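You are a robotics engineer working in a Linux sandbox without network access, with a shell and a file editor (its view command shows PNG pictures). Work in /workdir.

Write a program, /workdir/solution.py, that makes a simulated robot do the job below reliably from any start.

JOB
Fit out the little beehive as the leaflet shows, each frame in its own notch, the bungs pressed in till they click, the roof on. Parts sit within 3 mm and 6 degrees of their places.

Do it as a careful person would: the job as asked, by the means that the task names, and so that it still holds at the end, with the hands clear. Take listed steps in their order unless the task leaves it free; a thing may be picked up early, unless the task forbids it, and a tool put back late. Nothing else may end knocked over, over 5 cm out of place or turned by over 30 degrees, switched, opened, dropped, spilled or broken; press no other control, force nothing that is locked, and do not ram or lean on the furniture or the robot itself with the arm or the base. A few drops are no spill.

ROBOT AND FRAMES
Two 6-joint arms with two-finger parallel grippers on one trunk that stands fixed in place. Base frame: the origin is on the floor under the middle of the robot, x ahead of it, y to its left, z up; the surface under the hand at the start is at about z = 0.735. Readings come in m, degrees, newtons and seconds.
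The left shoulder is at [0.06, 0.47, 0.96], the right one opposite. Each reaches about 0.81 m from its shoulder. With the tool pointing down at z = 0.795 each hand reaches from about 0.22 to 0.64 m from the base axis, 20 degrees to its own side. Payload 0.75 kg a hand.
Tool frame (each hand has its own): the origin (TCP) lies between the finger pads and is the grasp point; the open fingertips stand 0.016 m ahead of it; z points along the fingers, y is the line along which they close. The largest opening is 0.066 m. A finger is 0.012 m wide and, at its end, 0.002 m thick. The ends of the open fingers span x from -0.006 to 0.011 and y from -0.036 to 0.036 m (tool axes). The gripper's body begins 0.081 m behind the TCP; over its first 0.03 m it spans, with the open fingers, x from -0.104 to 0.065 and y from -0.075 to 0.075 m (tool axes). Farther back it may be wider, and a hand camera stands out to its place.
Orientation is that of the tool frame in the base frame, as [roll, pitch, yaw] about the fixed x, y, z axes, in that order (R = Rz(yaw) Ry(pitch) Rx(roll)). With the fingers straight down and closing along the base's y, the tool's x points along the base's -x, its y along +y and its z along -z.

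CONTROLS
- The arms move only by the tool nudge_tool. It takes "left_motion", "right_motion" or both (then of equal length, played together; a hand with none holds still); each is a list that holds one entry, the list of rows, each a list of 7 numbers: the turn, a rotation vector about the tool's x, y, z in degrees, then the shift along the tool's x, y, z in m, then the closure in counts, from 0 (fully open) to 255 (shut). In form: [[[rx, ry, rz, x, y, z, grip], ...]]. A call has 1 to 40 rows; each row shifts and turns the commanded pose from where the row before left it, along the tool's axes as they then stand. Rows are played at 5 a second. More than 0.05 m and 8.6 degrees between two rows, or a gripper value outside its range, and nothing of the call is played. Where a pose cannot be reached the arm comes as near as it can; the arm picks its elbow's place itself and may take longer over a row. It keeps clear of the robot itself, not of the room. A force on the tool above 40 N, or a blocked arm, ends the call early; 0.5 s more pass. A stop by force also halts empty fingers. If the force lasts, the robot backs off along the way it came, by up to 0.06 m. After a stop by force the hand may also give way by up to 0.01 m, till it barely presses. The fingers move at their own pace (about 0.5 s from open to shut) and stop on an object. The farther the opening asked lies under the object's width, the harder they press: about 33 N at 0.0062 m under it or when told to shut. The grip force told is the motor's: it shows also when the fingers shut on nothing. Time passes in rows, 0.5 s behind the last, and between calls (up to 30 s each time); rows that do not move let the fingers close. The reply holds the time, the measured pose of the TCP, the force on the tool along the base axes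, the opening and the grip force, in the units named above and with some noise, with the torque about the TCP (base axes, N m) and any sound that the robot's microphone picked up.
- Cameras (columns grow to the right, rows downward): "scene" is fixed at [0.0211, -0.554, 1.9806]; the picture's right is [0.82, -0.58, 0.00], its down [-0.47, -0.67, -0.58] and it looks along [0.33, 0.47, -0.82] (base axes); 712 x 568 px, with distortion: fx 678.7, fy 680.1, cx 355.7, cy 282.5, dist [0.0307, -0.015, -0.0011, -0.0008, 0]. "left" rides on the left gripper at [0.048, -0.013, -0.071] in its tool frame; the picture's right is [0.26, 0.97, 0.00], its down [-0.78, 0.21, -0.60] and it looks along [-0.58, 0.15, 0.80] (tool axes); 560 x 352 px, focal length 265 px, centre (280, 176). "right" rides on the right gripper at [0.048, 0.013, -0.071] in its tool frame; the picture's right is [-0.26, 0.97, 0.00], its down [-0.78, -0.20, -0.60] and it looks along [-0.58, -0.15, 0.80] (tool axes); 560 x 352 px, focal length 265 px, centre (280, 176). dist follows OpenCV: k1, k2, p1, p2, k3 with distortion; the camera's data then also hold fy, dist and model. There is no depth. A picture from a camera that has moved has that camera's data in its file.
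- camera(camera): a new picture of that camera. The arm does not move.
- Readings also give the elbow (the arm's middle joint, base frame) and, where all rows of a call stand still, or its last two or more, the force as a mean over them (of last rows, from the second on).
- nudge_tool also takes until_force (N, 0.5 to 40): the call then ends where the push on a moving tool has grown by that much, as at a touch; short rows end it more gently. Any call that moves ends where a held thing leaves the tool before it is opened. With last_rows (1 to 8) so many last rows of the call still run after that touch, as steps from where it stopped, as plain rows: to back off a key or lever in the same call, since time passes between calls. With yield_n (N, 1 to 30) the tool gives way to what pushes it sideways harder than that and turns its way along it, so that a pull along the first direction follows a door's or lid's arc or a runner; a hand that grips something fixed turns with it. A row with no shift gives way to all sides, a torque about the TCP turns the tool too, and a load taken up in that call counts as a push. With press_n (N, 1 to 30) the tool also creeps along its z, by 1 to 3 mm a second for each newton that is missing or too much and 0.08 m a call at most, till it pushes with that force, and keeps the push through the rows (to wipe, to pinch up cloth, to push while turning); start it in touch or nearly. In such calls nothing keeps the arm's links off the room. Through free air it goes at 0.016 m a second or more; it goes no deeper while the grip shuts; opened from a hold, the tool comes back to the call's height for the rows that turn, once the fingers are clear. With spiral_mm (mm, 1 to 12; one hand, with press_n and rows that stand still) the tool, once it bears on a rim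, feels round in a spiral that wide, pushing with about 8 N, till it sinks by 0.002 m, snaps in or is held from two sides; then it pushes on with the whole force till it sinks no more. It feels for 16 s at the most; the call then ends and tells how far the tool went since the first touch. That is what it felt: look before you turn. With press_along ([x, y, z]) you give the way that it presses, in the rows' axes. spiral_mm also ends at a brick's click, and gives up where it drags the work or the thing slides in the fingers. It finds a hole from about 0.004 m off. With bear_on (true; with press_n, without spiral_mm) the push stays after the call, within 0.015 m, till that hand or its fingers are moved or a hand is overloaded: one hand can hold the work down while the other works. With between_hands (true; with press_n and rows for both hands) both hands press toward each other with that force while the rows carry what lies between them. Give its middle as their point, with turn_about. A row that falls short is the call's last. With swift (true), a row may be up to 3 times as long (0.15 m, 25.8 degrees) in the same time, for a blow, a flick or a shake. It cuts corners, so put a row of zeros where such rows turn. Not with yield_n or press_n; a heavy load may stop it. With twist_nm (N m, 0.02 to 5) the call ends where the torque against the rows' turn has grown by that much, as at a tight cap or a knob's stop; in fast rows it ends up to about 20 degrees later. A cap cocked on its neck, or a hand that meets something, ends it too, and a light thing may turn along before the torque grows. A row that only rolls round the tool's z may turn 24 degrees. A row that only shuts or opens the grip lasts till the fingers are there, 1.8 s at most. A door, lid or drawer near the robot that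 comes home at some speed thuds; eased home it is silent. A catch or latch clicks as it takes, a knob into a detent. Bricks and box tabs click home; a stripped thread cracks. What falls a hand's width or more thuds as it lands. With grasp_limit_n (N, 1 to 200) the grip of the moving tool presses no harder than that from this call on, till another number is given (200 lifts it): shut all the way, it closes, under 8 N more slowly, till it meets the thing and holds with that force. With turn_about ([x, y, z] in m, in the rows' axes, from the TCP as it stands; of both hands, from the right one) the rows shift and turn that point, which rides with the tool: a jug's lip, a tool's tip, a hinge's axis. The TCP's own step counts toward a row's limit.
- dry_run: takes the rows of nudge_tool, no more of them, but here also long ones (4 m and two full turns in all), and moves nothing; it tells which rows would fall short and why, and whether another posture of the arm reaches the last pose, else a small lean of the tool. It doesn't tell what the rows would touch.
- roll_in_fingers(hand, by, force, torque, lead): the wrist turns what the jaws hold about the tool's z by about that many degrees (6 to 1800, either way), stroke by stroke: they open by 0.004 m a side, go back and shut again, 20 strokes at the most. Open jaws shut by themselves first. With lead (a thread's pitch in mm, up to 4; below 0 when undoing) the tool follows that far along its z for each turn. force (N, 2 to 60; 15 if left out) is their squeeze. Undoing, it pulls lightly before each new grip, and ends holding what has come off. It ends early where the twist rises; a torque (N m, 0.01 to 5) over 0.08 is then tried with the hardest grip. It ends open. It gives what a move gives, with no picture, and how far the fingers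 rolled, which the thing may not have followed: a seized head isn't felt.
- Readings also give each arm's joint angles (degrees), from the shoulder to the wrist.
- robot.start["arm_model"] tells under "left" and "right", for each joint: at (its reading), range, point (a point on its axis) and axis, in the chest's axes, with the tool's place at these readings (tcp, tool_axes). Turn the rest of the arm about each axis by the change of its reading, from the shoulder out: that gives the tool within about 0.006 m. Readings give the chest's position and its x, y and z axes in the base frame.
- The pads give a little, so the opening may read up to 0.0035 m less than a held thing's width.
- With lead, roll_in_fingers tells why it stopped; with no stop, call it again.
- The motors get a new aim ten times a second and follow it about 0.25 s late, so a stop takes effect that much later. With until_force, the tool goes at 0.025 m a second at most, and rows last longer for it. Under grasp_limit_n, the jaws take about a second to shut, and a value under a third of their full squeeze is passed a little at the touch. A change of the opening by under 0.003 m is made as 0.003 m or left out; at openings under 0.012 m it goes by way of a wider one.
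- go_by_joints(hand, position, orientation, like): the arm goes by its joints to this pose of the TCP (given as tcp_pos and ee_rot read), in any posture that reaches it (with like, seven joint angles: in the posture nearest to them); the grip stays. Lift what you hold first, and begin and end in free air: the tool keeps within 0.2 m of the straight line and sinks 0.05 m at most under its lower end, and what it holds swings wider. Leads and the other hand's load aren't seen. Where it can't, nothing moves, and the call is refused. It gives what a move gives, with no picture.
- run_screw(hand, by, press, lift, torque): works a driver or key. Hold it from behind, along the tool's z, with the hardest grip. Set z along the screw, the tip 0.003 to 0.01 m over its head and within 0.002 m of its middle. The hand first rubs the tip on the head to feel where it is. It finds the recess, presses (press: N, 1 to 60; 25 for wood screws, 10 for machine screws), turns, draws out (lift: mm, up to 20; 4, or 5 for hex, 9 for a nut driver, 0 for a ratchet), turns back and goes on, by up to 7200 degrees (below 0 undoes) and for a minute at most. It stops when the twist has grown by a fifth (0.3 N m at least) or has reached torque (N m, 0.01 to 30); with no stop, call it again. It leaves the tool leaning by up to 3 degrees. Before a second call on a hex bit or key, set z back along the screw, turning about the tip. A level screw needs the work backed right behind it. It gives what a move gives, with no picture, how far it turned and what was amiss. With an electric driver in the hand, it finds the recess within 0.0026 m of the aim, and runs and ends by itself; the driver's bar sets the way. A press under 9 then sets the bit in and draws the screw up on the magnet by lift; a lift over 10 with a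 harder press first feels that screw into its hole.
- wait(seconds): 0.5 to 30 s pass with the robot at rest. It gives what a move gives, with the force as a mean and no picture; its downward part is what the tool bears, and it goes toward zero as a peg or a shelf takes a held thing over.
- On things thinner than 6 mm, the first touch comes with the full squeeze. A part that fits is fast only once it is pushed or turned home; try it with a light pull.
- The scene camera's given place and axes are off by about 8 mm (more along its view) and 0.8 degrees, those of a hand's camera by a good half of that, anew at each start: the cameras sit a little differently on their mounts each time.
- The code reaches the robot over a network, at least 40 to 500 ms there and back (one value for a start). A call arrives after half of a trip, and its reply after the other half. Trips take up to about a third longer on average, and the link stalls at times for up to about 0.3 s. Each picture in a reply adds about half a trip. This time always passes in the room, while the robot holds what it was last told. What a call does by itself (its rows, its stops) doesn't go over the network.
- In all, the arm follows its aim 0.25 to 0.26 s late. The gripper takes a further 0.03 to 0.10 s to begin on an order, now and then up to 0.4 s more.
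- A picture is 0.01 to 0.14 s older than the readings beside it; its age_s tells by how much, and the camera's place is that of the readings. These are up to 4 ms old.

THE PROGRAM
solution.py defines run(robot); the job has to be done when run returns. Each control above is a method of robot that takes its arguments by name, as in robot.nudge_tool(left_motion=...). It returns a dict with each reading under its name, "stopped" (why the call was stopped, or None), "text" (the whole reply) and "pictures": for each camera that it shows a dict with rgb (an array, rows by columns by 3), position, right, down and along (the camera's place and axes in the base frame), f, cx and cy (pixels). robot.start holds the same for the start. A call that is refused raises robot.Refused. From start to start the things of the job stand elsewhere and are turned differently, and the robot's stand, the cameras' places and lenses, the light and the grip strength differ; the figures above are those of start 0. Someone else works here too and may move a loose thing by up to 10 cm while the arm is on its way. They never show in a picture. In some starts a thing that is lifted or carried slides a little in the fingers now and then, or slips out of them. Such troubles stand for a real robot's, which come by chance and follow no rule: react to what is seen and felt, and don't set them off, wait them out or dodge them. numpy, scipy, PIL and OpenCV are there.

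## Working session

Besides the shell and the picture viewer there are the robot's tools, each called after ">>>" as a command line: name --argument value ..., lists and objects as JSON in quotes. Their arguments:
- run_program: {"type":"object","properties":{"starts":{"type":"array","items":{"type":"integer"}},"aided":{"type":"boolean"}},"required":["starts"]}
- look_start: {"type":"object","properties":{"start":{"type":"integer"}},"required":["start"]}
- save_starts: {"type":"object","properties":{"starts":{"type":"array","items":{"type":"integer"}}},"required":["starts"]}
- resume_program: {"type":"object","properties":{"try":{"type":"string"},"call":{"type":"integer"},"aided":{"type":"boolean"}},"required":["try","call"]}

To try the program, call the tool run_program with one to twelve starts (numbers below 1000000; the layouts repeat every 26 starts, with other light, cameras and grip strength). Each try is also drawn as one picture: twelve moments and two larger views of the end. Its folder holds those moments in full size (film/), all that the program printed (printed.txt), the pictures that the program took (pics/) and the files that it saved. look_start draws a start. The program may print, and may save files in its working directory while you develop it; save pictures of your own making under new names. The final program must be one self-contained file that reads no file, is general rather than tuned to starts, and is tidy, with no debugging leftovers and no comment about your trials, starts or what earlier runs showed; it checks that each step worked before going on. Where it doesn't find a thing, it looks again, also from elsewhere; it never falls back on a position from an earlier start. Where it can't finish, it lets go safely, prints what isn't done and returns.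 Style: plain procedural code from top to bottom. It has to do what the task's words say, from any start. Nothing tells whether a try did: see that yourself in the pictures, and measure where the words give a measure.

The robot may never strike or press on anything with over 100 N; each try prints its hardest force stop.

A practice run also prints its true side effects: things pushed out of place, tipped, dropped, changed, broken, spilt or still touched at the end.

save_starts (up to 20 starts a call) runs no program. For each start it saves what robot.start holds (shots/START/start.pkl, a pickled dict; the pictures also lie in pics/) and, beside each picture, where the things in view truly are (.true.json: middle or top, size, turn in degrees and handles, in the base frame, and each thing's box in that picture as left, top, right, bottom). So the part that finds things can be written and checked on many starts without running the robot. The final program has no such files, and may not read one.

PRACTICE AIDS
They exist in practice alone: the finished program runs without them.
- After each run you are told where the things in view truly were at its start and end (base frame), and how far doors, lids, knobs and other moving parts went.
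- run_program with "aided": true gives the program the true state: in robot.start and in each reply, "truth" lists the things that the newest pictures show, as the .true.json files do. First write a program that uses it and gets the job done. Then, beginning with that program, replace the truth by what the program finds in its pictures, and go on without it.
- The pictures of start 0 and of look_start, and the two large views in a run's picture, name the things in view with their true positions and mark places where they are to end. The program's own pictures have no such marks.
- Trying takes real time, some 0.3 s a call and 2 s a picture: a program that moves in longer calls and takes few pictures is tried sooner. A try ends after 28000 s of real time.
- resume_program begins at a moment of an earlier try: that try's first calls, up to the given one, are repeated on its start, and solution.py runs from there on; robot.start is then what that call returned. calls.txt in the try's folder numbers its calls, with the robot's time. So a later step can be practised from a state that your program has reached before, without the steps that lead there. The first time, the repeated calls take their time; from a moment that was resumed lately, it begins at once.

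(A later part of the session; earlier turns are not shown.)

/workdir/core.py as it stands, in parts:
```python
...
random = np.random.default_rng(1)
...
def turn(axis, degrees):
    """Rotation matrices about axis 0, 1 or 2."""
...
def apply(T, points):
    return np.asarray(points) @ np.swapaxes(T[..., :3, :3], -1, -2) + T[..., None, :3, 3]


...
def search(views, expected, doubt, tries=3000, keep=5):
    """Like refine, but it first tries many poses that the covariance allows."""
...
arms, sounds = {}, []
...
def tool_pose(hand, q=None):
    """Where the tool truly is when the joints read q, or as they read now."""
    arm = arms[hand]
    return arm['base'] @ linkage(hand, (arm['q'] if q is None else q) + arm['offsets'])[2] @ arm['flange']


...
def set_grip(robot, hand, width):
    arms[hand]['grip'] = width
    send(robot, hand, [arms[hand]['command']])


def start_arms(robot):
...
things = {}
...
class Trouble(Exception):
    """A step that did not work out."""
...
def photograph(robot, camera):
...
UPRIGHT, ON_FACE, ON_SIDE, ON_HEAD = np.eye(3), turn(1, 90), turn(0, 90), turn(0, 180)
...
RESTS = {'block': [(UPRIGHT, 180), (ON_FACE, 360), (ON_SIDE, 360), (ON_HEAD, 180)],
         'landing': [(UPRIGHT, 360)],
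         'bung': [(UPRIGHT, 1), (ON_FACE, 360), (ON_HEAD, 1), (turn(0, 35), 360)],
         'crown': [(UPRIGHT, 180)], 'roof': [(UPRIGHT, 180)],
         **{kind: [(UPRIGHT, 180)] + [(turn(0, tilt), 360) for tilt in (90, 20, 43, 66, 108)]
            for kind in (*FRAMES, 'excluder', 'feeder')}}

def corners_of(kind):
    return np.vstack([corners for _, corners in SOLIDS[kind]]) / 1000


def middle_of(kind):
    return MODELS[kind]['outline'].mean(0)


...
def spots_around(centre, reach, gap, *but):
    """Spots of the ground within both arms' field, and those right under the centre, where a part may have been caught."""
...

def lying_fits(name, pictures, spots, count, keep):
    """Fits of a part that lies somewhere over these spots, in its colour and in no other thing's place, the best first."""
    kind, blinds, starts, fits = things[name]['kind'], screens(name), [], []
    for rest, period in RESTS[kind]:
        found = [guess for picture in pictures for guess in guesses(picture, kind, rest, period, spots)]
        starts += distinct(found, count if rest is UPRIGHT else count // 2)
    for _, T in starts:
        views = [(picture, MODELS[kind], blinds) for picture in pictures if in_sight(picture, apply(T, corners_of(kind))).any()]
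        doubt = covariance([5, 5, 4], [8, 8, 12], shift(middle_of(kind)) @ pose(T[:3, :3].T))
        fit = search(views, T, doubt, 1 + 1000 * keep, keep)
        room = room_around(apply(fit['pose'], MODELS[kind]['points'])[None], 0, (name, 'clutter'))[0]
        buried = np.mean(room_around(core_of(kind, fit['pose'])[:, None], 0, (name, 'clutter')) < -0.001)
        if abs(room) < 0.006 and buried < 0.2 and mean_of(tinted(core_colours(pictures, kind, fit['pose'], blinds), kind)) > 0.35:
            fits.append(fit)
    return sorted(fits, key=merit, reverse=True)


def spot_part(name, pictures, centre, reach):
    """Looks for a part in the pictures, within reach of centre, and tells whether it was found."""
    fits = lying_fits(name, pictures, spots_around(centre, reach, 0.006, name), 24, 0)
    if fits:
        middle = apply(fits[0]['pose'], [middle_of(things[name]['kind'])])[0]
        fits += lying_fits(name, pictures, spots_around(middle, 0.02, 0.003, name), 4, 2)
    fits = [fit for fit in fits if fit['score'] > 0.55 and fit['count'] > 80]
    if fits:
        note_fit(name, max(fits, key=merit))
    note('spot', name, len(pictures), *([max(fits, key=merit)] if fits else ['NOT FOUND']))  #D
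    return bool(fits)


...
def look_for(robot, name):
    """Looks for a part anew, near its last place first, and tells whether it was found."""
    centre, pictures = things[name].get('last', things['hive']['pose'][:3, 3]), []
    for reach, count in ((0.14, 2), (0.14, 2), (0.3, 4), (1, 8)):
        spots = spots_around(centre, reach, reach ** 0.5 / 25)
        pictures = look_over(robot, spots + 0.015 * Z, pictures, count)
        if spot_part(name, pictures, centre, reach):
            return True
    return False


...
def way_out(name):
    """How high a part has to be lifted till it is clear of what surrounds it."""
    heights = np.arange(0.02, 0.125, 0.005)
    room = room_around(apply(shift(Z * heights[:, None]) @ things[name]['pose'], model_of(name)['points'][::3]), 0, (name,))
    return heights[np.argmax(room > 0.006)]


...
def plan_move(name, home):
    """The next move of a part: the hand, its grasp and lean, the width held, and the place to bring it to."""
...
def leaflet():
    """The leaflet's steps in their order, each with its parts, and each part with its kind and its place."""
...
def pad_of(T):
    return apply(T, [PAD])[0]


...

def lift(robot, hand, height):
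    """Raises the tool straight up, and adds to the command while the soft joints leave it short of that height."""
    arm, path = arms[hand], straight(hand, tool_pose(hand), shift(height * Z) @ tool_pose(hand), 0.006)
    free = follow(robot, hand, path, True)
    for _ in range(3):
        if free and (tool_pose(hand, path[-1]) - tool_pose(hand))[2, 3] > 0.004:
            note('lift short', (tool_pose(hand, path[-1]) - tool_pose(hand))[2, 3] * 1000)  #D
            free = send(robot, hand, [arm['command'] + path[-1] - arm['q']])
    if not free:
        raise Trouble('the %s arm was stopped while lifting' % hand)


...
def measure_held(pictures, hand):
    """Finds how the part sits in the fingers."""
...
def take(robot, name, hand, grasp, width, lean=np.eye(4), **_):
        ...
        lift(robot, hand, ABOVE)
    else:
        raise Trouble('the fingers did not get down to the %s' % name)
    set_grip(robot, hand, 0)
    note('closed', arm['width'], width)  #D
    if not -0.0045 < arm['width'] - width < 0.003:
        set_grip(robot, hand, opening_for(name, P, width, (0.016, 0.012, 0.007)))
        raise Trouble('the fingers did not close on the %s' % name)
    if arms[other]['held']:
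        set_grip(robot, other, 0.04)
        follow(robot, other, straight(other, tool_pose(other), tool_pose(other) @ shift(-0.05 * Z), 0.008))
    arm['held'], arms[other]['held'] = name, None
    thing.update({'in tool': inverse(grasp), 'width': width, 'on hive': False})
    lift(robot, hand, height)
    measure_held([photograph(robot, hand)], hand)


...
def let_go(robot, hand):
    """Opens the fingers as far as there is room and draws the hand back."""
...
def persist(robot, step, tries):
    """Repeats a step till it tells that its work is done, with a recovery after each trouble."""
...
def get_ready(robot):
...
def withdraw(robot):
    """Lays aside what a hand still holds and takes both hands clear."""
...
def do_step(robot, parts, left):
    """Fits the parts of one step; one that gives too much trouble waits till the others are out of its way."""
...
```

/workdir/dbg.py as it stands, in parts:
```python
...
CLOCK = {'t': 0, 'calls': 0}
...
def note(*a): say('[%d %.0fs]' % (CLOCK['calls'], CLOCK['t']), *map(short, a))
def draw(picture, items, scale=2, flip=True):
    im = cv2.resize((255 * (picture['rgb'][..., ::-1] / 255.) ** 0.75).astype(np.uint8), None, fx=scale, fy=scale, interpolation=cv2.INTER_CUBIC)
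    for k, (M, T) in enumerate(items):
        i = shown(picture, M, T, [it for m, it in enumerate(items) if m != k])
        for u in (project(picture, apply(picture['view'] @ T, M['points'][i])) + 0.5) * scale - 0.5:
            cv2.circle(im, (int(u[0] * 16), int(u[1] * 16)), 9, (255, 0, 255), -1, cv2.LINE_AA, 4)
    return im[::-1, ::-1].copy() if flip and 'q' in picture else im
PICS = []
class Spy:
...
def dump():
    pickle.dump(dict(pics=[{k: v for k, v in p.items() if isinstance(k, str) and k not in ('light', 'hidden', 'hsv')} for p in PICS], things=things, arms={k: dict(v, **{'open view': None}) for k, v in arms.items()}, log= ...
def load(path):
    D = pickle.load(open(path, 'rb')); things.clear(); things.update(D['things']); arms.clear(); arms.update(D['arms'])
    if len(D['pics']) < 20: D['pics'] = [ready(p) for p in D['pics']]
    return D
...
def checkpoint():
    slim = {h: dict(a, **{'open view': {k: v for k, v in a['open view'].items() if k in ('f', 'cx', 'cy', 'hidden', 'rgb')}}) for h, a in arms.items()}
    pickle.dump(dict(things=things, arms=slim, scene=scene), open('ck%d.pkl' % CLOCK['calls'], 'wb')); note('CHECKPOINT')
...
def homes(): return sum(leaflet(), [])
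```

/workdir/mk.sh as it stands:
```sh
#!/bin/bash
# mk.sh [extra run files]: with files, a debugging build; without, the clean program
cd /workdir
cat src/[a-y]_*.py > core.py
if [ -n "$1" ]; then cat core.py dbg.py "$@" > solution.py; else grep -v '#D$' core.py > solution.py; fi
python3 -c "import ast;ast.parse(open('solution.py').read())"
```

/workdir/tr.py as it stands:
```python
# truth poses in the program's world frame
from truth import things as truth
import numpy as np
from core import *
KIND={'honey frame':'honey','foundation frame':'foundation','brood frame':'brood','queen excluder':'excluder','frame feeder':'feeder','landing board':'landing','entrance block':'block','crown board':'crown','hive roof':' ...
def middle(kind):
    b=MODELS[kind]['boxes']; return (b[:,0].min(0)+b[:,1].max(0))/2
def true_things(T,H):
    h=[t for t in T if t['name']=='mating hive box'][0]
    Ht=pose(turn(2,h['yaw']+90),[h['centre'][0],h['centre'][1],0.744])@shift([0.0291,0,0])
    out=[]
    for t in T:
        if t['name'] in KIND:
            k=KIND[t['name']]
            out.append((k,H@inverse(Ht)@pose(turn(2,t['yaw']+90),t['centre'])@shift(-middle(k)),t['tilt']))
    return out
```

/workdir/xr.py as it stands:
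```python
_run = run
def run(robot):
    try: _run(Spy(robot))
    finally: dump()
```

```bash
cd /workdir && cat t51.py | head -60; cat > t80.py <<'E'
exec(open('core.py').read()); exec(open('dbg.py').read())
say=print
D=load('runs/044_start88/log.pkl'); P=D['pics']
print([t for t in P[0]['truth'] if 'crown' in t['name']])
cv2.imwrite('v/m.png',np.vstack([np.hstack([draw(p,[],1) for p in P[i:i+2]]) for i in (0,2)]))
c=things['crown board']['last']; print(c)
for rests in ([(turn(1,t),360) for t in (20,43,66,90)],[(turn(1,t),360) for t in (30,60)]):
  RESTS['crown']=rests
  for n in (2,4):
    things['crown board']['pose']=None
    t=time.time(); spot_part('crown board',P[:n],c,0.14); print(time.time()-t)
E
python3 t80.py
```

```text
# detector benchmark: t51.py names(comma) runs-glob 'old=>new'...
import sys,glob
src=open('core.py').read()
for a in sys.argv[3:]:
    x,y=a.split('=>'); assert x in src,x; src=src.replace(x,y)
exec(src); exec(open('dbg.py').read())
def note(*a): pass
from tr import true_things, truth
_refine=refine; FITS=[]
def refine(*a,**k):
    f=_refine(*a,**k); FITS.append(f); return f
want=sys.argv[1].split(',')
def prepare(path):
    D=load(path); s=int(path.split('start')[1][:-4]); H=things['hive']['pose']
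    for n in list(things):
        if n not in ('hive','board','table','clutter','leaflet','stand'): del things[n]
    for n,k,_ in homes(): put_thing(n,k,None)
    pics=D['pics']
    for h in HANDS: arms[h]['held']=None
    global look_over
    look_over=lambda *a:[]
    spot_held_frames(None,pics)
    return pics,true_things(truth(s%26),H),H
if __name__=='__main__':
  for path in sorted(sum((glob.glob('v/det/'+g+'.pkl') for g in sys.argv[2].split(',')),[])):
    pics,tt,H=prepare(path); out=[]
    for name in missing():
        k=things[name]['kind']
        def err(T): return min(np.linalg.norm(apply(T,[middle_of(k)])[0]-apply(U,[middle_of(k)])[0]) for kk,U,_ in tt if kk==k)*1000
        if k not in want and want!=['all']:
            if k in('roof','feeder','crown'): things[name].update(pose=[U for kk,U,_ in tt if kk==k][0])
            continue
        t=time.time(); FITS.clear(); blinds=screens(name)
        ok=spot_part(name,pics,H[:3,3]-0.1*X,1)
        F=sorted(FITS,key=merit,reverse=True)
        good=[f for f in F if err(f['pose'])<8]; bad=[f for f in F if err(f['pose'])>=8]
        sh=lambda f:'%.2f n%d t%.2f up%.1f'%(f['score'],f['count'],mean_of(tinted(core_colours(pics,k,f['pose'],blinds),k)),f['pose'][2,2])
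        T=things[name]['pose']; tl=[tl for kk,U,tl in tt if kk==k]
        print(path[6:-4],k,'%.0fs'%(time.time()-t),'err %.1f tilt %.0f/%s'%(err(T),np.degrees(np.arccos(T[2,2])),tl) if ok else 'NOT FOUND','| good',[sh(f) for f in good[:1]],'bad',[sh(f) for f in bad[:1]],flush=True)
[{'name': 'crown board', 'centre': [0.456, 0.262, 0.796], 'size': [0.254, 0.132, 0.03], 'yaw': -32.0, 'tilt': 37, 'foot_top_z': [0.741, 0.851]}]
[0.43 0.24 0.95]
[0 0s] spot crown board 2 score 0.63 n 1315 strain 3.8 at [448.4 264.9 784.   -2.2  36.5  56.9]
8.756401538848877
[0 0s] spot crown board 4 score 0.63 n 2589 strain 4.2 at [448.5 265.  783.8  -2.3  36.5  56.9]
17.287734985351562
[0 0s] spot crown board 2 score 0.63 n 1315 strain 0.9 at [448.5 264.9 784.   -2.3  36.5  56.9]
4.102722883224487
[0 0s] spot crown board 4 score 0.63 n 2589 strain 0.9 at [448.5 265.  783.7  -2.3  36.5  56.9]
8.598032236099243
```

View /workdir/v/m.png

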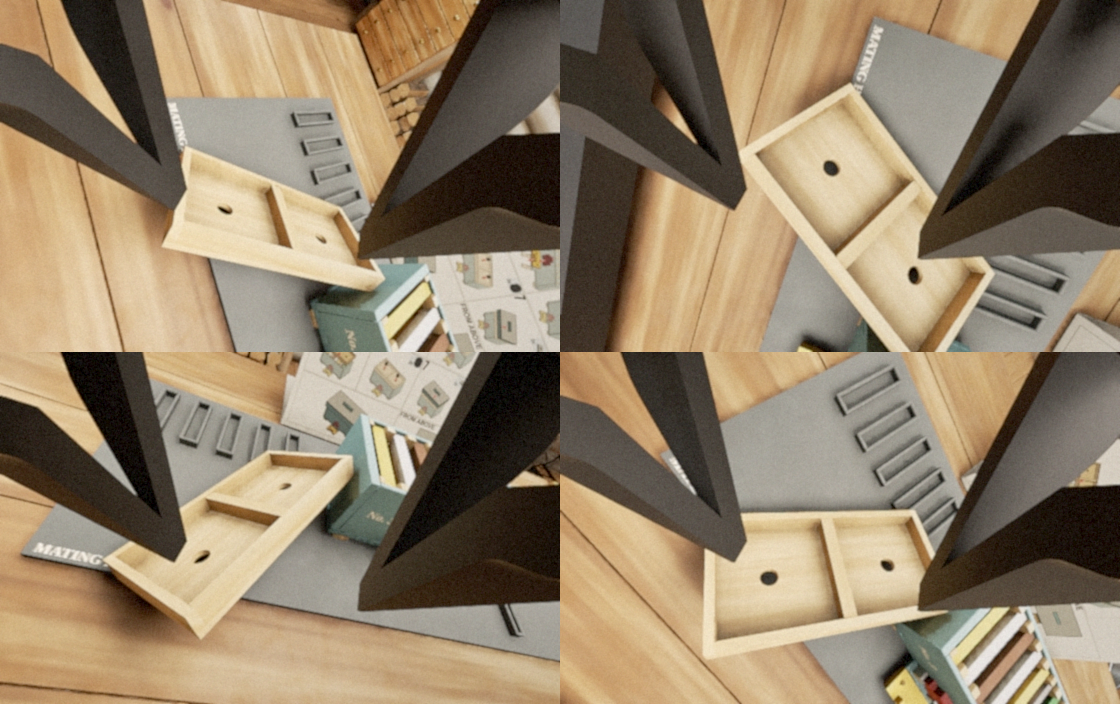

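```bash
cd /workdir && cat > sub.py <<'E'
def sub(f,a,b):
    f='/workdir/src/'+f+'.py'; s=open(f).read(); assert s.count(a)==1,(f,s.count(a),a); open(f,'w').write(s.replace(a,b))
A,B,C,D,E,F,G,H,I,J='a_geo b_models c_vision d_arm e_space f_look g_find h_plan i_move j_job'.split()
E
python3 - <<'E'
from sub import *
sub(G,'''def corners_of(kind):''','''def odd_rests(kind):
    """Ways in which a part may lie that has fallen against something, not quite the same ones each time."""
    tilts = np.array([13, 27, 44, 64, 90]) * random.uniform(0.88, 1.12)
    rests = [turn(0, tilt) @ turn(2, way) for tilt in tilts for way in range(0, RESTS[kind][0][1], 45)]
    return [(R, 360) for R in rests + [ON_HEAD]]


def corners_of(kind):''')
sub(G,'def lying_fits(name, pictures, spots, count, keep):','def lying_fits(name, pictures, rests, spots, count, keep):')
sub(G,'    for rest, period in RESTS[kind]:\n','    for rest, period in rests:\n')
sub(G,'''def spot_part(name, pictures, centre, reach):
    """Looks for a part in the pictures, within reach of centre, and tells whether it was found."""
    fits = lying_fits(name, pictures, spots_around(centre, reach, 0.006, name), 24, 0)
    if fits:
        middle = apply(fits[0]['pose'], [middle_of(things[name]['kind'])])[0]
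        fits += lying_fits(name, pictures, spots_around(middle, 0.02, 0.003, name), 4, 2)
''','''def spot_part(name, pictures, centre, reach, odd=False):
    """Looks for a part in the pictures, within reach of centre, and tells whether it was found."""
    kind = things[name]['kind']
    rests = odd_rests(kind) if odd else RESTS[kind]
    fits = lying_fits(name, pictures, rests, spots_around(centre, reach, 0.006, name), 8 if odd else 24, 0)
    if fits:
        middle = apply(fits[0]['pose'], [middle_of(kind)])[0]
        fits += lying_fits(name, pictures, rests, spots_around(middle, 0.02, 0.003, name), 4, 2)
''')
sub(G,"note('spot', name, len(pictures),","note('spot', name, len(pictures), 'ODD' * odd,")
sub(G,'''    for reach, count in ((0.14, 2), (0.14, 2), (0.3, 4), (1, 8)):
''','''    for reach, count, odd in ((0.14, 2, False), (0.14, 2, True), (0.3, 4, True), (1, 8, False)):
''')
sub(G,'''        if spot_part(name, pictures, centre, reach):
            return True
''','''        if spot_part(name, pictures, centre, reach) or (odd and spot_part(name, pictures, centre, reach, odd)):
            return True
''')
sub(I,'''    if arms[other]['held']:
        set_grip(robot, other, 0.04)''','''    handed = arms[other]['held']
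    if handed:
        set_grip(robot, other, 0.04)''')
sub(I,'''    lift(robot, hand, height)
    measure_held([photograph(robot, hand)], hand)
''','''    lift(robot, hand, height)
    measure_held([photograph(robot, hand)], hand)
    sunk = pad_of(tool_pose(hand))[2] - pad_of(tool_pose(hand) @ thing['in tool'] @ grasp)[2]
    if sunk > 0.01 and height < 0.04 and not handed:
        lift(robot, hand, sunk - height)
        let_go(robot, hand)
        raise Trouble('the %s hung by the fingertips only' % name)
''')
E
./mk.sh xr.py; cat > t80.py <<'E'
exec(open('core.py').read()); exec(open('dbg.py').read())
say=print
D=load('runs/044_start88/log.pkl'); P=D['pics']
c=things['crown board']['last']
for n,r in ((4,.14),(4,.14),(8,.3)):
    things['crown board']['pose']=None
    t=time.time(); spot_part('crown board',P[:n],c,r,True); print(time.time()-t)
print(things['crown board']['on hive'], way_out('crown board'))
plan_move('crown board',[h for h in homes() if h[0]=='crown board'][0][2])
E
python3 t80.py
```

```text
[0 0s] spot crown board 4 ODD score 0.63 n 2586 strain 6.1 at [ 448.5  265.   783.7    2.3  -36.5 -123.1]
69.94435358047485
[0 0s] spot crown board 4 ODD score 0.63 n 2589 strain 3.5 at [ 448.5  265.   783.7    2.3  -36.5 -123.1]
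68.77992916107178
[0 0s] spot crown board 8 ODD score 0.63 n 4065 strain 3.1 at [ 448.6  264.9  783.7    2.3  -36.6 -123.1]
146.8318521976471
False 0.04000000000000001
[0 0s] PLAN crown board left 3.037 (1, 0) [450.7 270.  810.2 178.1 -13.4  58.7] True
```

```bash
cd /workdir && cat > x15.py <<'E'
# drop test: each chosen part is let fall once during its carry
import builtins
print = lambda *a, **k: builtins.print(*a, **k) if k else None
DROP = dict(todo=set(), now=None)
_travel, _follow, _look_for = travel, follow, look_for
def travel(robot, hand, goal):
    name = arms[hand]['held']
    if name in DROP['todo']:
        DROP['todo'].remove(name); DROP['now'] = name
    try: _travel(robot, hand, goal)
    finally: DROP['now'] = None
def follow(robot, hand, path, touching=False):
    if not DROP['now']: return _follow(robot, hand, path, touching)
    share = DROP['rng'].uniform(0.25, 1)
    _follow(robot, hand, path[:int(len(path) * share) + 1])
    note('DROP', DROP['now'], share, tool_pose(hand) @ things[DROP['now']]['in tool'])
    set_grip(robot, hand, arms[hand]['width'] + 0.008); robot.wait(seconds=1); set_grip(robot, hand, 0)
    things[DROP['now']]['searches'] = 2
    return False
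TRUE = dict(block='entrance', landing='landing', honey='honey', foundation='foundation', brood='brood', excluder='excluder', feeder='feeder', crown='crown', bung='bung', roof='roof')
def look_for(robot, name):
    checkpoint(); CLOCK['tag'] = (name, CLOCK['calls']); found = None
    try:
        found = _look_for(robot, name)
        return found
    finally:
        seen = {str((t['centre'], t['yaw'], t['tilt'])) for p in PICS if p['tag'] == CLOCK['tag'] for t in p['truth'] or [] if TRUE[things[name]['kind']] in t['name']}
        note('LOOKED', name, found, 'truth', *seen); CLOCK['tag'] = None
        PICS[:] = [p for p in PICS if p['tag']]
def run(robot):
    DROP['rng'] = np.random.default_rng(int(robot.start['pictures']['scene']['rgb'].sum()))
    robot = Spy(robot); start_arms(robot)
    left = [name for name, _, _ in homes()]
    DROP['todo'] = {n for n in left if 'frame' not in n and 'bung' not in n} | {'frame %d' % k for k in DROP['rng'].choice(5, 2, False) + 1} | {DROP['rng'].choice(['first bung', 'second bung'])}
    try:
        persist(robot, lambda: get_ready(robot), 3)
        for parts in leaflet():
            do_step(robot, parts, left)
        persist(robot, lambda: withdraw(robot), 3)
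        builtins.print('left', left)
    finally:
        PICS[:] = [p for p in PICS if p['tag']]; dump()
E
./mk.sh x15.py
```

```text
(no output)
```

>>> run_program --starts '[0,1,3,5,7,11,12,17]' --aided true

```text
start 0: the program ran to its end; ended at 11029 s after 5987 calls; force stops 1, the hardest at 46 N; side effects: none; picture: runs/045_start0/film.png
truly, at the start (base frame, m): mating hive box middle [0.522, 0.114, 0.802], turned -90.0 degrees; honey frame middle [0.628, 0.458, 0.785], turned -90.0 degrees; foundation frame middle [0.628, 0.302, 0.785], turned -90.0 degrees; brood frame middle [0.628, 0.51, 0.785], turned -90.0 degrees; foundation frame middle [0.628, 0.354, 0.785], turned -90.0 degrees; honey frame middle [0.628, 0.406, 0.785], turned -90.0 degrees; queen excluder middle [0.451, -0.071, 0.787], turned -90.0 degrees; frame feeder middle [0.451, -0.136, 0.786], turned -90.0 degrees; landing board middle [0.383, -0.294, 0.754], turned -90.0 degrees; entrance block middle [0.443, -0.337, 0.747], turned -48.0 degrees; crown board middle [0.419, 0.438, 0.759], turned 44.0 degrees; hive roof middle [0.619, -0.182, 0.773], turned -90.0 degrees; feed hole bung middle [0.497, -0.242, 0.755], turned -135.0 degrees; feed hole bung middle [0.421, -0.201, 0.755], turned -90.0 degrees; hive parts board middle [0.541, 0.114, 0.745], turned -90.0 degrees
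truly, at the end (base frame, m): mating hive box middle [0.521, 0.163, 0.802], turned -97.0 degrees; landing board middle [0.446, 0.173, 0.766], turned -97.0 degrees; entrance block middle [0.478, 0.168, 0.788], turned 83.0 degrees; crown board middle [0.261, 0.113, 0.75], turned -80.0 degrees; hive roof middle [0.551, 0.159, 0.872], turned -97.0 degrees; feed hole bung middle [0.502, -0.245, 0.755], turned -136.0 degrees; feed hole bung middle [0.418, -0.206, 0.755], turned -89.0 degrees
left ['frame 4', 'frame 3', 'crown board', 'first bung', 'second bung', 'roof']

start 1: the program ran to its end; ended at 3504 s after 1249 calls; force stops 0; side effects: none; picture: runs/045_start1/film.png
truly, at the start (base frame, m): mating hive box middle [0.526, 0.065, 0.802], turned -90.0 degrees; honey frame middle [0.633, 0.408, 0.785], turned -90.0 degrees; foundation frame middle [0.633, 0.252, 0.785], turned -90.0 degrees; brood frame middle [0.633, 0.46, 0.785], turned -90.0 degrees; foundation frame middle [0.633, 0.304, 0.785], turned -90.0 degrees; honey frame middle [0.633, 0.356, 0.785], turned -90.0 degrees; queen excluder middle [0.455, -0.12, 0.787], turned -90.0 degrees; frame feeder middle [0.455, -0.185, 0.786], turned -90.0 degrees; landing board middle [0.42, -0.31, 0.754], turned -90.0 degrees; entrance block middle [0.49, -0.32, 0.766], turned -90.0 degrees; crown board middle [0.403, 0.314, 0.756], turned -15.0 degrees; hive roof middle [0.673, -0.271, 0.773], turned 2.0 degrees; feed hole bung middle [0.485, -0.25, 0.755], turned -90.0 degrees; feed hole bung middle [0.425, -0.25, 0.755], turned -90.0 degrees
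truly, at the end (base frame, m): mating hive box middle [0.524, 0.063, 0.802], turned -89.0 degrees; landing board middle [0.449, 0.061, 0.766], turned -89.0 degrees; entrance block middle [0.481, 0.062, 0.788], turned 90.0 degrees; crown board middle [0.554, 0.062, 0.872], turned -89.0 degrees; hive roof middle [0.328, 0.215, 0.765], turned 72.0 degrees; feed hole bung middle [0.555, -0.008, 0.871], turned -29.0 degrees; feed hole bung middle [0.554, 0.132, 0.871], turned -98.0 degrees
left ['roof']

start 3: the program ran to its end; ended at 2814 s after 1293 calls; force stops 0; side effects: hive frame4 was dropped, not set down; hive roof was dropped, not set down; hive frame0 was dropped, not set down; picture: runs/045_start3/film.png
truly, at the start (base frame, m): mating hive box middle [0.526, -0.035, 0.802], turned -90.0 degrees; honey frame middle [0.633, 0.308, 0.785], turned -90.0 degrees; foundation frame middle [0.633, 0.152, 0.785], turned -90.0 degrees; brood frame middle [0.633, 0.36, 0.785], turned -90.0 degrees; foundation frame middle [0.633, 0.204, 0.785], turned -90.0 degrees; honey frame middle [0.633, 0.256, 0.785], turned -90.0 degrees; queen excluder middle [0.455, -0.22, 0.787], turned -90.0 degrees; frame feeder middle [0.455, -0.285, 0.786], turned -90.0 degrees; landing board middle [0.42, -0.472, 0.754], turned 135.0 degrees; entrance block middle [0.49, -0.42, 0.766], turned -90.0 degrees; crown board middle [0.467, 0.26, 0.759], turned -90.0 degrees; hive roof middle [0.703, -0.379, 0.773], turned -6.0 degrees; feed hole bung middle [0.496, -0.362, 0.755], turned -2.0 degrees; feed hole bung middle [0.296, -0.459, 0.746], turned -33.0 degrees; hive parts board middle [0.545, -0.035, 0.745], turned -90.0 degrees
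truly, at the end (base frame, m): mating hive box middle [0.526, -0.035, 0.802], turned -90.0 degrees; landing board middle [0.45, -0.036, 0.766], turned -90.0 degrees; entrance block middle [0.483, -0.035, 0.788], turned -89.0 degrees; hive roof middle [0.555, -0.036, 0.886], turned 89.0 degrees
left ['frame 1', 'first bung']

start 5: the program ran to its end; ended at 2887 s after 1217 calls; force stops 0; side effects: hive feeder was dropped, not set down; hive roof was dropped, not set down; hive frame0 was dropped, not set down; picture: runs/045_start5/film.png
truly, at the start (base frame, m): mating hive box middle [0.526, 0.015, 0.802], turned -90.0 degrees; honey frame middle [0.633, 0.358, 0.785], turned -90.0 degrees; foundation frame middle [0.633, 0.202, 0.785], turned -90.0 degrees; foundation frame middle [0.633, 0.254, 0.785], turned -90.0 degrees; honey frame middle [0.633, 0.306, 0.785], turned -90.0 degrees; queen excluder middle [0.455, -0.17, 0.787], turned -90.0 degrees; frame feeder middle [0.459, -0.245, 0.786], turned 85.0 degrees; landing board middle [0.311, -0.374, 0.745], turned 106.0 degrees; entrance block middle [0.47, -0.43, 0.763], turned 121.0 degrees; crown board middle [0.435, 0.357, 0.759], turned 97.0 degrees; hive roof middle [0.617, -0.35, 0.773], turned 90.0 degrees; feed hole bung middle [0.485, -0.3, 0.755], turned -90.0 degrees; feed hole bung middle [0.423, -0.333, 0.755], turned -172.0 degrees; hive parts board middle [0.545, 0.015, 0.745], turned -90.0 degrees
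truly, at the end (base frame, m): mating hive box middle [0.526, 0.014, 0.802], turned -90.0 degrees; honey frame middle [0.59, 0.16, 0.785], turned -90.0 degrees; landing board middle [0.451, 0.014, 0.766], turned -90.0 degrees; entrance block middle [0.482, 0.014, 0.788], turned -90.0 degrees; hive roof middle [0.556, 0.013, 0.886], turned 90.0 degrees
left ['frame 1', 'second bung']

start 7: the program ran to its end; ended at 2920 s after 1342 calls; force stops 0; side effects: none; picture: runs/045_start7/film.png
truly, at the start (base frame, m): mating hive box middle [0.526, -0.035, 0.802], turned -90.0 degrees; honey frame middle [0.633, 0.308, 0.785], turned -90.0 degrees; foundation frame middle [0.633, 0.152, 0.785], turned -90.0 degrees; brood frame middle [0.633, 0.36, 0.785], turned -90.0 degrees; foundation frame middle [0.633, 0.204, 0.785], turned -90.0 degrees; honey frame middle [0.633, 0.256, 0.785], turned -90.0 degrees; queen excluder middle [0.455, -0.22, 0.787], turned -90.0 degrees; frame feeder middle [0.455, -0.285, 0.786], turned -90.0 degrees; landing board middle [0.43, -0.49, 0.752], turned 99.0 degrees; entrance block middle [0.294, -0.192, 0.757], turned -15.0 degrees; crown board middle [0.425, 0.26, 0.756], turned -172.0 degrees; hive roof middle [0.708, -0.374, 0.773], turned -170.0 degrees; feed hole bung middle [0.485, -0.35, 0.755], turned -90.0 degrees; feed hole bung middle [0.425, -0.35, 0.755], turned -90.0 degrees; hive parts board middle [0.545, -0.035, 0.745], turned -90.0 degrees
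truly, at the end (base frame, m): mating hive box middle [0.526, -0.034, 0.802], turned -90.0 degrees; landing board middle [0.45, -0.034, 0.766], turned -90.0 degrees; entrance block middle [0.482, -0.034, 0.788], turned -90.0 degrees; hive roof middle [0.556, -0.033, 0.884], turned -90.0 degrees
left []

start 11: the program ran to its end; ended at 3205 s after 1299 calls; force stops 0; side effects: none; picture: runs/045_start11/film.png
truly, at the start (base frame, m): mating hive box middle [0.526, 0.015, 0.802], turned -90.0 degrees; honey frame middle [0.633, 0.358, 0.785], turned -90.0 degrees; foundation frame middle [0.633, 0.202, 0.785], turned -90.0 degrees; brood frame middle [0.633, 0.41, 0.785], turned -90.0 degrees; foundation frame middle [0.633, 0.254, 0.785], turned -90.0 degrees; honey frame middle [0.633, 0.306, 0.785], turned -90.0 degrees; queen excluder middle [0.455, -0.17, 0.787], turned -90.0 degrees; frame feeder middle [0.433, -0.219, 0.786], turned -86.0 degrees; landing board middle [0.433, -0.43, 0.753], turned -101.0 degrees; entrance block middle [0.418, -0.143, 0.766], turned -10.0 degrees; crown board middle [0.414, 0.308, 0.759], turned 63.0 degrees; hive roof middle [0.623, -0.282, 0.773], turned -90.0 degrees; feed hole bung middle [0.498, -0.314, 0.755], turned -55.0 degrees; feed hole bung middle [0.295, -0.408, 0.746], turned 128.0 degrees; hive parts board middle [0.545, 0.015, 0.745], turned -90.0 degrees
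truly, at the end (base frame, m): mating hive box middle [0.526, 0.017, 0.802], turned -90.0 degrees; foundation frame middle [0.68, 0.024, 0.753], turned 2.0 degrees; landing board middle [0.45, 0.017, 0.766], turned -90.0 degrees; entrance block middle [0.482, 0.017, 0.788], turned 90.0 degrees; hive roof middle [0.555, 0.017, 0.886], turned -91.0 degrees
left ['frame 2', 'first bung']

start 12: the program ran to its end; ended at 6223 s after 2908 calls; force stops 0; side effects: none; picture: runs/045_start12/film.png
truly, at the start (base frame, m): mating hive box middle [0.526, 0.015, 0.802], turned -90.0 degrees; honey frame middle [0.633, 0.358, 0.785], turned -90.0 degrees; foundation frame middle [0.633, 0.202, 0.785], turned -90.0 degrees; brood frame middle [0.633, 0.41, 0.785], turned -90.0 degrees; foundation frame middle [0.633, 0.254, 0.785], turned -90.0 degrees; honey frame middle [0.633, 0.306, 0.785], turned -90.0 degrees; queen excluder middle [0.455, -0.17, 0.787], turned -90.0 degrees; frame feeder middle [0.455, -0.235, 0.786], turned -90.0 degrees; landing board middle [0.32, -0.396, 0.745], turned -36.0 degrees; entrance block middle [0.478, -0.426, 0.763], turned 90.0 degrees; crown board middle [0.399, 0.372, 0.756], turned -38.0 degrees; hive roof middle [0.62, -0.363, 0.773], turned 85.0 degrees; feed hole bung middle [0.485, -0.3, 0.755], turned -90.0 degrees; feed hole bung middle [0.425, -0.3, 0.755], turned -90.0 degrees; hive parts board middle [0.545, 0.015, 0.745], turned -90.0 degrees
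truly, at the end (base frame, m): mating hive box middle [0.527, 0.017, 0.802], turned -90.0 degrees; honey frame middle [0.557, 0.113, 0.814], turned -90.0 degrees; foundation frame middle [0.557, 0.015, 0.832], turned -73.0 degrees; brood frame middle [0.557, 0.046, 0.814], turned -90.0 degrees; foundation frame middle [0.556, 0.079, 0.814], turned -90.0 degrees; honey frame middle [0.556, -0.023, 0.814], turned -90.0 degrees; queen excluder middle [0.557, -0.049, 0.811], turned -90.0 degrees; frame feeder middle [0.557, -0.078, 0.813], turned -90.0 degrees; landing board middle [0.352, -0.01, 0.74], turned -88.0 degrees; entrance block middle [0.484, 0.016, 0.788], turned 89.0 degrees; crown board middle [0.233, 0.012, 0.75], turned -90.0 degrees; hive roof middle [0.703, -0.091, 0.786], turned 90.0 degrees; feed hole bung middle [0.233, -0.058, 0.749], turned -125.0 degrees; feed hole bung middle [0.234, 0.082, 0.749], turned -15.0 degrees
left ['landing board', 'frame 4', 'queen excluder', 'crown board', 'roof']

start 17: the program ran to its end; ended at 4683 s after 1561 calls; force stops 0; side effects: hive feeder on the floor; hive crown was dropped, not set down; hive feeder was dropped, not set down; hive roof was dropped, not set down; picture: runs/045_start17/film.png
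truly, at the start (base frame, m): mating hive box middle [0.526, 0.015, 0.802], turned -90.0 degrees; honey frame middle [0.633, 0.358, 0.785], turned -90.0 degrees; foundation frame middle [0.633, 0.202, 0.785], turned -90.0 degrees; brood frame middle [0.633, 0.41, 0.785], turned -90.0 degrees; foundation frame middle [0.633, 0.254, 0.785], turned -90.0 degrees; honey frame middle [0.633, 0.306, 0.785], turned -90.0 degrees; queen excluder middle [0.455, -0.17, 0.787], turned -90.0 degrees; frame feeder middle [0.455, -0.235, 0.786], turned -90.0 degrees; landing board middle [0.42, -0.36, 0.754], turned -90.0 degrees; entrance block middle [0.483, -0.395, 0.766], turned 171.0 degrees; crown board middle [0.416, 0.31, 0.756], turned -1.0 degrees; hive roof middle [0.623, -0.282, 0.773], turned -90.0 degrees; feed hole bung middle [0.36, -0.104, 0.749], turned -105.0 degrees; feed hole bung middle [0.3, -0.394, 0.746], turned 129.0 degrees
truly, at the end (base frame, m): mating hive box middle [0.524, 0.014, 0.802], turned -91.0 degrees; landing board middle [0.341, -0.027, 0.74], turned -108.0 degrees; entrance block middle [0.481, 0.015, 0.788], turned -91.0 degrees; crown board middle [0.553, 0.014, 0.872], turned 89.0 degrees; hive roof middle [0.699, -0.159, 0.785], turned -90.0 degrees; feed hole bung middle [0.555, 0.084, 0.871], turned 62.0 degrees; feed hole bung middle [0.192, -0.155, 0.749], turned 152.0 degrees
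left ['landing board', 'feeder', 'first bung', 'roof']
```

```bash
cd /workdir; cat > t81.py <<'E'
# drop outcomes
import glob,re,sys,collections
for f in sorted(glob.glob('runs/'+sys.argv[1]+'*/notes.txt')):
    L=[re.sub(' +',' ',l) for l in open(f).read().split('\n') if not l.startswith('   lower')]
    left=open(f.replace('notes','printed')).read()
    print('==',f[5:16],left.strip())
    I=[i for i,l in enumerate(L) if '] DROP' in l]
    for i,j in zip(I,I[1:]+[len(L)]):
        m=re.search(r'\[(\d+) .*DROP (.*) (\S+) \[(.*)\]',L[i]); name=m.group(2)
        lk=next((l for l in L[i:j] if 'LOOKED '+name in l),'')
        tr=collections.Counter(l.split('TROUBLE ')[1].replace(name,'~').replace('the ','') for l in L[i+2:j] if 'TROUBLE' in l)
        odd=any('ODD score' in l for l in L[i:j])
        print('FAIL' if "'%s'"%name in left else ' ok ',m.group(1),name,m.group(3)[:4],[round(float(v)) for v in m.group(4).split()[:3]],lk.split(name)[-1].replace('truth','')[:95],'ODD'*odd,dict(tr) or '')
E
python3 t81.py 045 | cut -c1-330
```

```text
== 045_start0/ left ['frame 4', 'frame 3', 'crown board', 'first bung', 'second bung', 'roof']
 ok  72 entrance block 0.44 [466, -177, 882]  True  ([0.52, -0.22, 0.761], 115.0, 121)  {'something near ~ has moved': 1}
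 ok  188 landing board 0.55 [376, -105, 846]  True  ([0.352, -0.074, 0.745], -97.0, 0)  
FAIL 315 frame 4 0.54 [628, 186, 916]  False  ([0.57, 0.185, 0.822], -24.0, 84) ([0.628, 0.354, 0.785], -90.0, 0)  {'~ was not found': 9}
FAIL 384 frame 3 0.99 [576, 110, 882]  False  ([0.55, 0.112, 0.87], -177.0, 90)  {'~ was not found': 29, 'frame 2 does not go into its place': 20, 'left arm was held up': 4, 'frame 1 is not seen in fingers': 9, 'frame 4 was not found': 20, 'frame 1 has slid in fingers': 1, 'frame 2 is not seen in fingers': 1}
 ok  2681 queen excluder 0.71 [546, 69, 996]  True  ([0.529, 0.079, 0.875], -86.0, 70)  {'neither hand can get at ~': 1, 'left arm was held up': 4, '~ has slid in fingers': 1, '~ does not go into its place': 1}
 ok  3044 feeder 0.93 [566, 12, 884]  True  ([0.547, 0.044, 0.813], -89.0, 0) ODD {'queen excluder does not go into its place': 4, 'left arm was held up': 2, 'queen excluder is no longer there': 1, 'fingers did not get down to queen excluder': 1, 'neither hand can get at queen excluder': 1, 'queen excluder has slid in fingers': 
FAIL 3755 crown board 0.67 [568, 170, 945]  True  ([0.551, 0.202, 0.883], -79.0, 8)  {'~ does not go into its place': 8, 'left arm was stopped': 1, '~ is no longer there': 1, '~ was not found': 19, 'matmul: Input operand 0 does not have enough dimensions (has 0, gufunc core with signature (n?,k),(k,m?)->(n?,m?) requires 1)': 60}
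FAIL 4561 roof 0.77 [360, 74, 895]  True  ([0.348, 0.117, 0.787], -86.0, 8)  
== 045_start1/ left ['roof']
 ok  75 entrance block 0.48 [321, -98, 946]  True  ([0.305, -0.128, 0.741], -36.0, 90)  
 ok  170 landing board 0.28 [418, -274, 858]  True  ([0.41, -0.303, 0.754], -63.0, 0)  
 ok  252 frame 5 0.95 [550, 33, 874]  True  ([0.555, 0.026, 0.814], -90.0, 0) ([0.633, 0.408, 0.785], -90.0, 0)  
 ok  482 frame 1 0.65 [560, 186, 900]  True  ([0.538, 0.18, 0.902], -89.0, 0) ([0.555, 0.026, 0.814], -90.0, 0)  
 ok  578 queen excluder 0.80 [541, -4, 884]  True  ([0.554, -0.01, 0.876], -91.0, 42) ODD {'~ is no longer there': 2, 'neither hand can get at ~': 6, 'fingers did not close on ~': 1}
 ok  760 feeder 0.63 [537, -48, 955]  True  ([0.552, -0.057, 0.903], -88.0, 0)  {'right arm finds no free way': 1}
 ok  935 crown board 0.92 [549, 69, 881]  True  ([0.554, 0.063, 0.872], -89.0, 0)  
 ok  958 first bung 0.88 [232, -19, 754]  True  ([0.485, -0.25, 0.755], -90.0, 0) ([0.221, -0.007, 0.749], -150.0, 92)  
FAIL 1175 roof 0.77 [445, 98, 1027]  False  ([0.328, 0.215, 0.765], 72.0, 180)  {'~ was not found': 29}
== 045_start11 left ['frame 2', 'first bung']
 ok  78 entrance block 0.86 [329, -154, 766]  True  ([0.333, -0.148, 0.757], 23.0, 0)  
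 ok  136 landing board 0.85 [432, 8, 875]  True  ([0.23, 0.062, 0.745], -87.0, 0)  
FAIL 436 frame 2 0.54 [554, 117, 933]  True  ([0.555, 0.01, 0.814], -90.0, 0) ([0.68, 0.024, 0.753], 2.0, 89)  {'left arm finds no free way': 1, 'neither hand can get at ~': 8}
 ok  511 frame 1 0.33 [624, 304, 820]  True  ([0.627, 0.314, 0.797], -90.0, 0) ([0.556, -0.024, 0.814], -90.0, 0)  {'neither hand can get at frame 2': 20}
 ok  675 queen excluder 0.33 [445, -179, 905]  True  ([0.455, -0.164, 0.787], -90.0, 10)  
 ok  757 feeder 0.42 [493, -166, 885]  True  ([0.414, -0.167, 0.803], -87.0, 90) ODD 
 ok  850 crown board 0.46 [486, 185, 906]  True  ([0.504, 0.218, 0.807], -11.0, 51) ODD 
FAIL 908 first bung 0.59 [544, -101, 949]  True  ([0.295, -0.408, 0.746], 128.0, 0) ([0.59, -0.067, 0.878], -111.0, 180)  {'~ was not found': 29, 'second bung is no longer there': 1}
 ok  1235 roof 0.95 [547, 4, 897]  True  ([0.554, 0.018, 0.886], -90.0, 1)  
== 045_start12 left ['landing board', 'frame 4', 'queen excluder', 'crown board', 'roof']
 ok  73 entrance block 0.67 [481, -48, 921]  True  ([0.374, -0.124, 0.749], 138.0, 81)  
FAIL 175 landing board 0.77 [441, 10, 927]  True  ([0.336, -0.004, 0.74], -70.0, 158) ODD {'neither hand can get at ~': 29}
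FAIL 361 frame 4 0.78 [548, 42, 914]  False  ([0.556, 0.04, 0.863], -96.0, 27) ([0.633, 0.254, 0.785], -90.0, 0)  {'~ was not found': 9}
 ok  502 frame 2 0.95 [555, 88, 875]  True  ([0.554, 0.078, 0.814], -90.0, 0) ([0.553, 0.004, 0.832], -79.0, 0)  {'frame 4 was not found': 20, 'right arm was stopped while lifting': 1}
FAIL 623 queen excluder 0.73 [533, -69, 894]  False  ([0.557, -0.079, 0.862], -91.0, 31)  {'~ was not found': 8}
 ok  695 feeder 0.61 [544, -100, 947]  True  ([0.55, -0.174, 0.768], -168.0, 90)  {'queen excluder was not found': 20}
FAIL 850 crown board 0.27 [402, 378, 909]  True  ([0.4, 0.367, 0.756], -39.0, 3)  {'~ does not go into its place': 29, '~ is not seen where it was': 10}
 ok  2509 second bung 0.98 [246, 92, 818]  True  ([0.408, -0.069, 0.755], -61.0, 0) ([0.241, 0.079, 0.756], -12.0, 20) ODD {'neither hand can get at ~': 3, '~ was not found': 1, '~ is no longer there': 1, 'something near first bung has moved': 1}
FAIL 2836 roof 0.79 [590, -38, 897]  False  ([0.703, -0.091, 0.786], 90.0, 153)  {'~ was not found': 29}
== 045_start17 left ['landing board', 'feeder', 'first bung', 'roof']
 ok  76 entrance block 0.44 [519, -236, 859]  True  ([0.566, -0.228, 0.789], 178.0, 90)  
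FAIL 156 landing board 0.67 [476, -66, 978]  False  ([0.367, -0.045, 0.745], -108.0, 142)  {'~ was not found': 29}
 ok  301 frame 4 0.77 [536, 20, 913]  True  ([0.633, 0.254, 0.785], -90.0, 0) ([0.558, 0.043, 0.864], -94.0, 32) ODD {'neither hand can get at ~': 3, '~ was not found': 1, 'fingers did not close on ~': 2, '~ does not go into its place': 3}
 ok  722 frame 2 0.26 [548, 28, 899]  True  ([0.559, 0.04, 0.896], -90.0, 0) ([0.31, 0.155, 0.776], -6.0, 0)  
 ok  941 queen excluder 0.27 [450, -183, 880]  True  ([0.456, -0.164, 0.787], -90.0, 10)  
FAIL 1025 feeder 0.66 [517, -123, 955]  True  ([0.667, -0.275, 0.809], -177.0, 109)  {'neither hand can get at ~': 29}
 ok  1151 crown board 0.44 [459, 223, 894]  True  ([0.476, 0.246, 0.765], -17.0, 3)  
FAIL 1207 first bung 0.56 [529, -183, 907]  True  ([0.36, -0.104, 0.749], -105.0, 91) ([0.192, -0.155, 0.749], 152.0, 92)  {'~ is no longer there': 1, '~ was not found': 28}
FAIL 1484 roof 0.55 [602, -148, 947]  False  ([0.699, -0.159, 0.785], -90.0, 155)  {'~ was not found': 29}
== 045_start3/ left ['frame 1', 'first bung']
 ok  74 entrance block 0.91 [462, -21, 876]  True  ([0.424, -0.029, 0.757], 102.0, 103)  {'~ is no longer there': 1}
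 ok  153 landing board 0.38 [471, -347, 864]  True  ([0.472, -0.346, 0.754], -166.0, 0)  {'something near ~ has moved': 1}
 ok  246 frame 5 0.84 [273, -50, 874]  True  ([0.633, 0.308, 0.785], -90.0, 0) ([0.28, -0.066, 0.776], -121.0, 0)  
FAIL 579 frame 1 0.56 [580, 152, 876]  True  ([0.556, -0.074, 0.814], -90.0, 0) ([0.59, 0.117, 0.791], -90.0, 24)  {'neither hand can get at ~': 29}
 ok  689 queen excluder 0.26 [456, -204, 889]  True  ([0.455, -0.214, 0.787], -90.0, 10)  
 ok  771 feeder 0.76 [523, -134, 956]  True  ([0.531, -0.149, 0.903], -90.0, 0)  
 ok  859 crown board 0.99 [274, 8, 752]  True  ([0.281, -0.007, 0.75], -93.0, 0)  
FAIL 914 first bung 0.63 [531, -21, 1006]  False  ([0.565, -0.132, 0.878], 142.0, 180) ([0.296, -0.459, 0.746], -33.0, 0)  {'~ was not found': 29}
 ok  1108 roof 0.66 [520, -45, 1325]  True  ([0.547, 0.407, 0.779], -129.0, 7)  
== 045_start5/ left ['frame 1', 'second bung']
 ok  75 entrance block 0.51 [497, -211, 887]  True  ([0.508, -0.206, 0.766], -154.0, 0)  
 ok  159 landing board 0.76 [449, -33, 982]  True  ([0.408, -0.022, 0.754], -59.0, 0)  
 ok  283 frame 4 0.51 [618, 172, 913]  True  ([0.631, 0.178, 0.785], -90.0, 0) ([0.633, 0.254, 0.785], -90.0, 0)  
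FAIL 512 frame 1 0.52 [577, 175, 881]  True  ([0.555, -0.025, 0.814], -90.0, 0) ([0.589, 0.161, 0.785], -90.0, 14)  {'neither hand can get at ~': 29}
 ok  621 queen excluder 0.44 [441, -177, 911]  True  ([0.456, -0.164, 0.787], -90.0, 10)  
 ok  704 feeder 0.39 [497, -186, 876]  True  ([0.532, -0.178, 0.794], 92.0, 11)  
 ok  789 crown board 0.85 [556, 52, 904]  True  ([0.571, 0.059, 0.874], 95.0, 1)  
FAIL 957 second bung 0.91 [540, -65, 917]  True  ([0.59, -0.026, 0.878], 5.0, 180) ([0.556, 0.083, 0.871], 14.0, 0) ODD {'~ was not found': 29}
 ok  1158 roof 0.28 [606, -356, 915]  True  ([0.621, -0.348, 0.773], 89.0, 0)  
== 045_start7/ left []
 ok  79 entrance block 0.64 [402, -80, 833]  True  ([0.39, -0.074, 0.75], 50.0, 90)  
 ok  139 landing board 0.49 [499, -261, 874]  True  ([0.543, -0.242, 0.754], -135.0, 0)  {'right arm finds no free way': 1}
 ok  322 frame 4 0.96 [264, -82, 763]  True  ([0.276, -0.105, 0.776], -121.0, 0) ([0.633, 0.204, 0.785], -90.0, 0)  
 ok  412 frame 3 0.61 [653, 189, 906]  True  ([0.722, 0.206, 0.792], -56.0, 86) ODD 
 ok  670 queen excluder 0.25 [458, -194, 886]  True  ([0.477, -0.203, 0.756], 80.0, 99)  
 ok  785 feeder 0.52 [529, -152, 926]  True  ([0.547, -0.272, 0.761], 98.0, 90)  
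 ok  917 crown board 0.97 [269, -56, 752]  True  ([0.272, -0.072, 0.75], 91.0, 0)  
 ok  1070 second bung 0.33 [448, -289, 913]  True  ([0.556, -0.103, 0.871], -101.0, 1) ([0.369, -0.263, 0.748], -103.0, 51) ODD {'~ is no longer there': 8, 'right arm finds no free way': 1}
```

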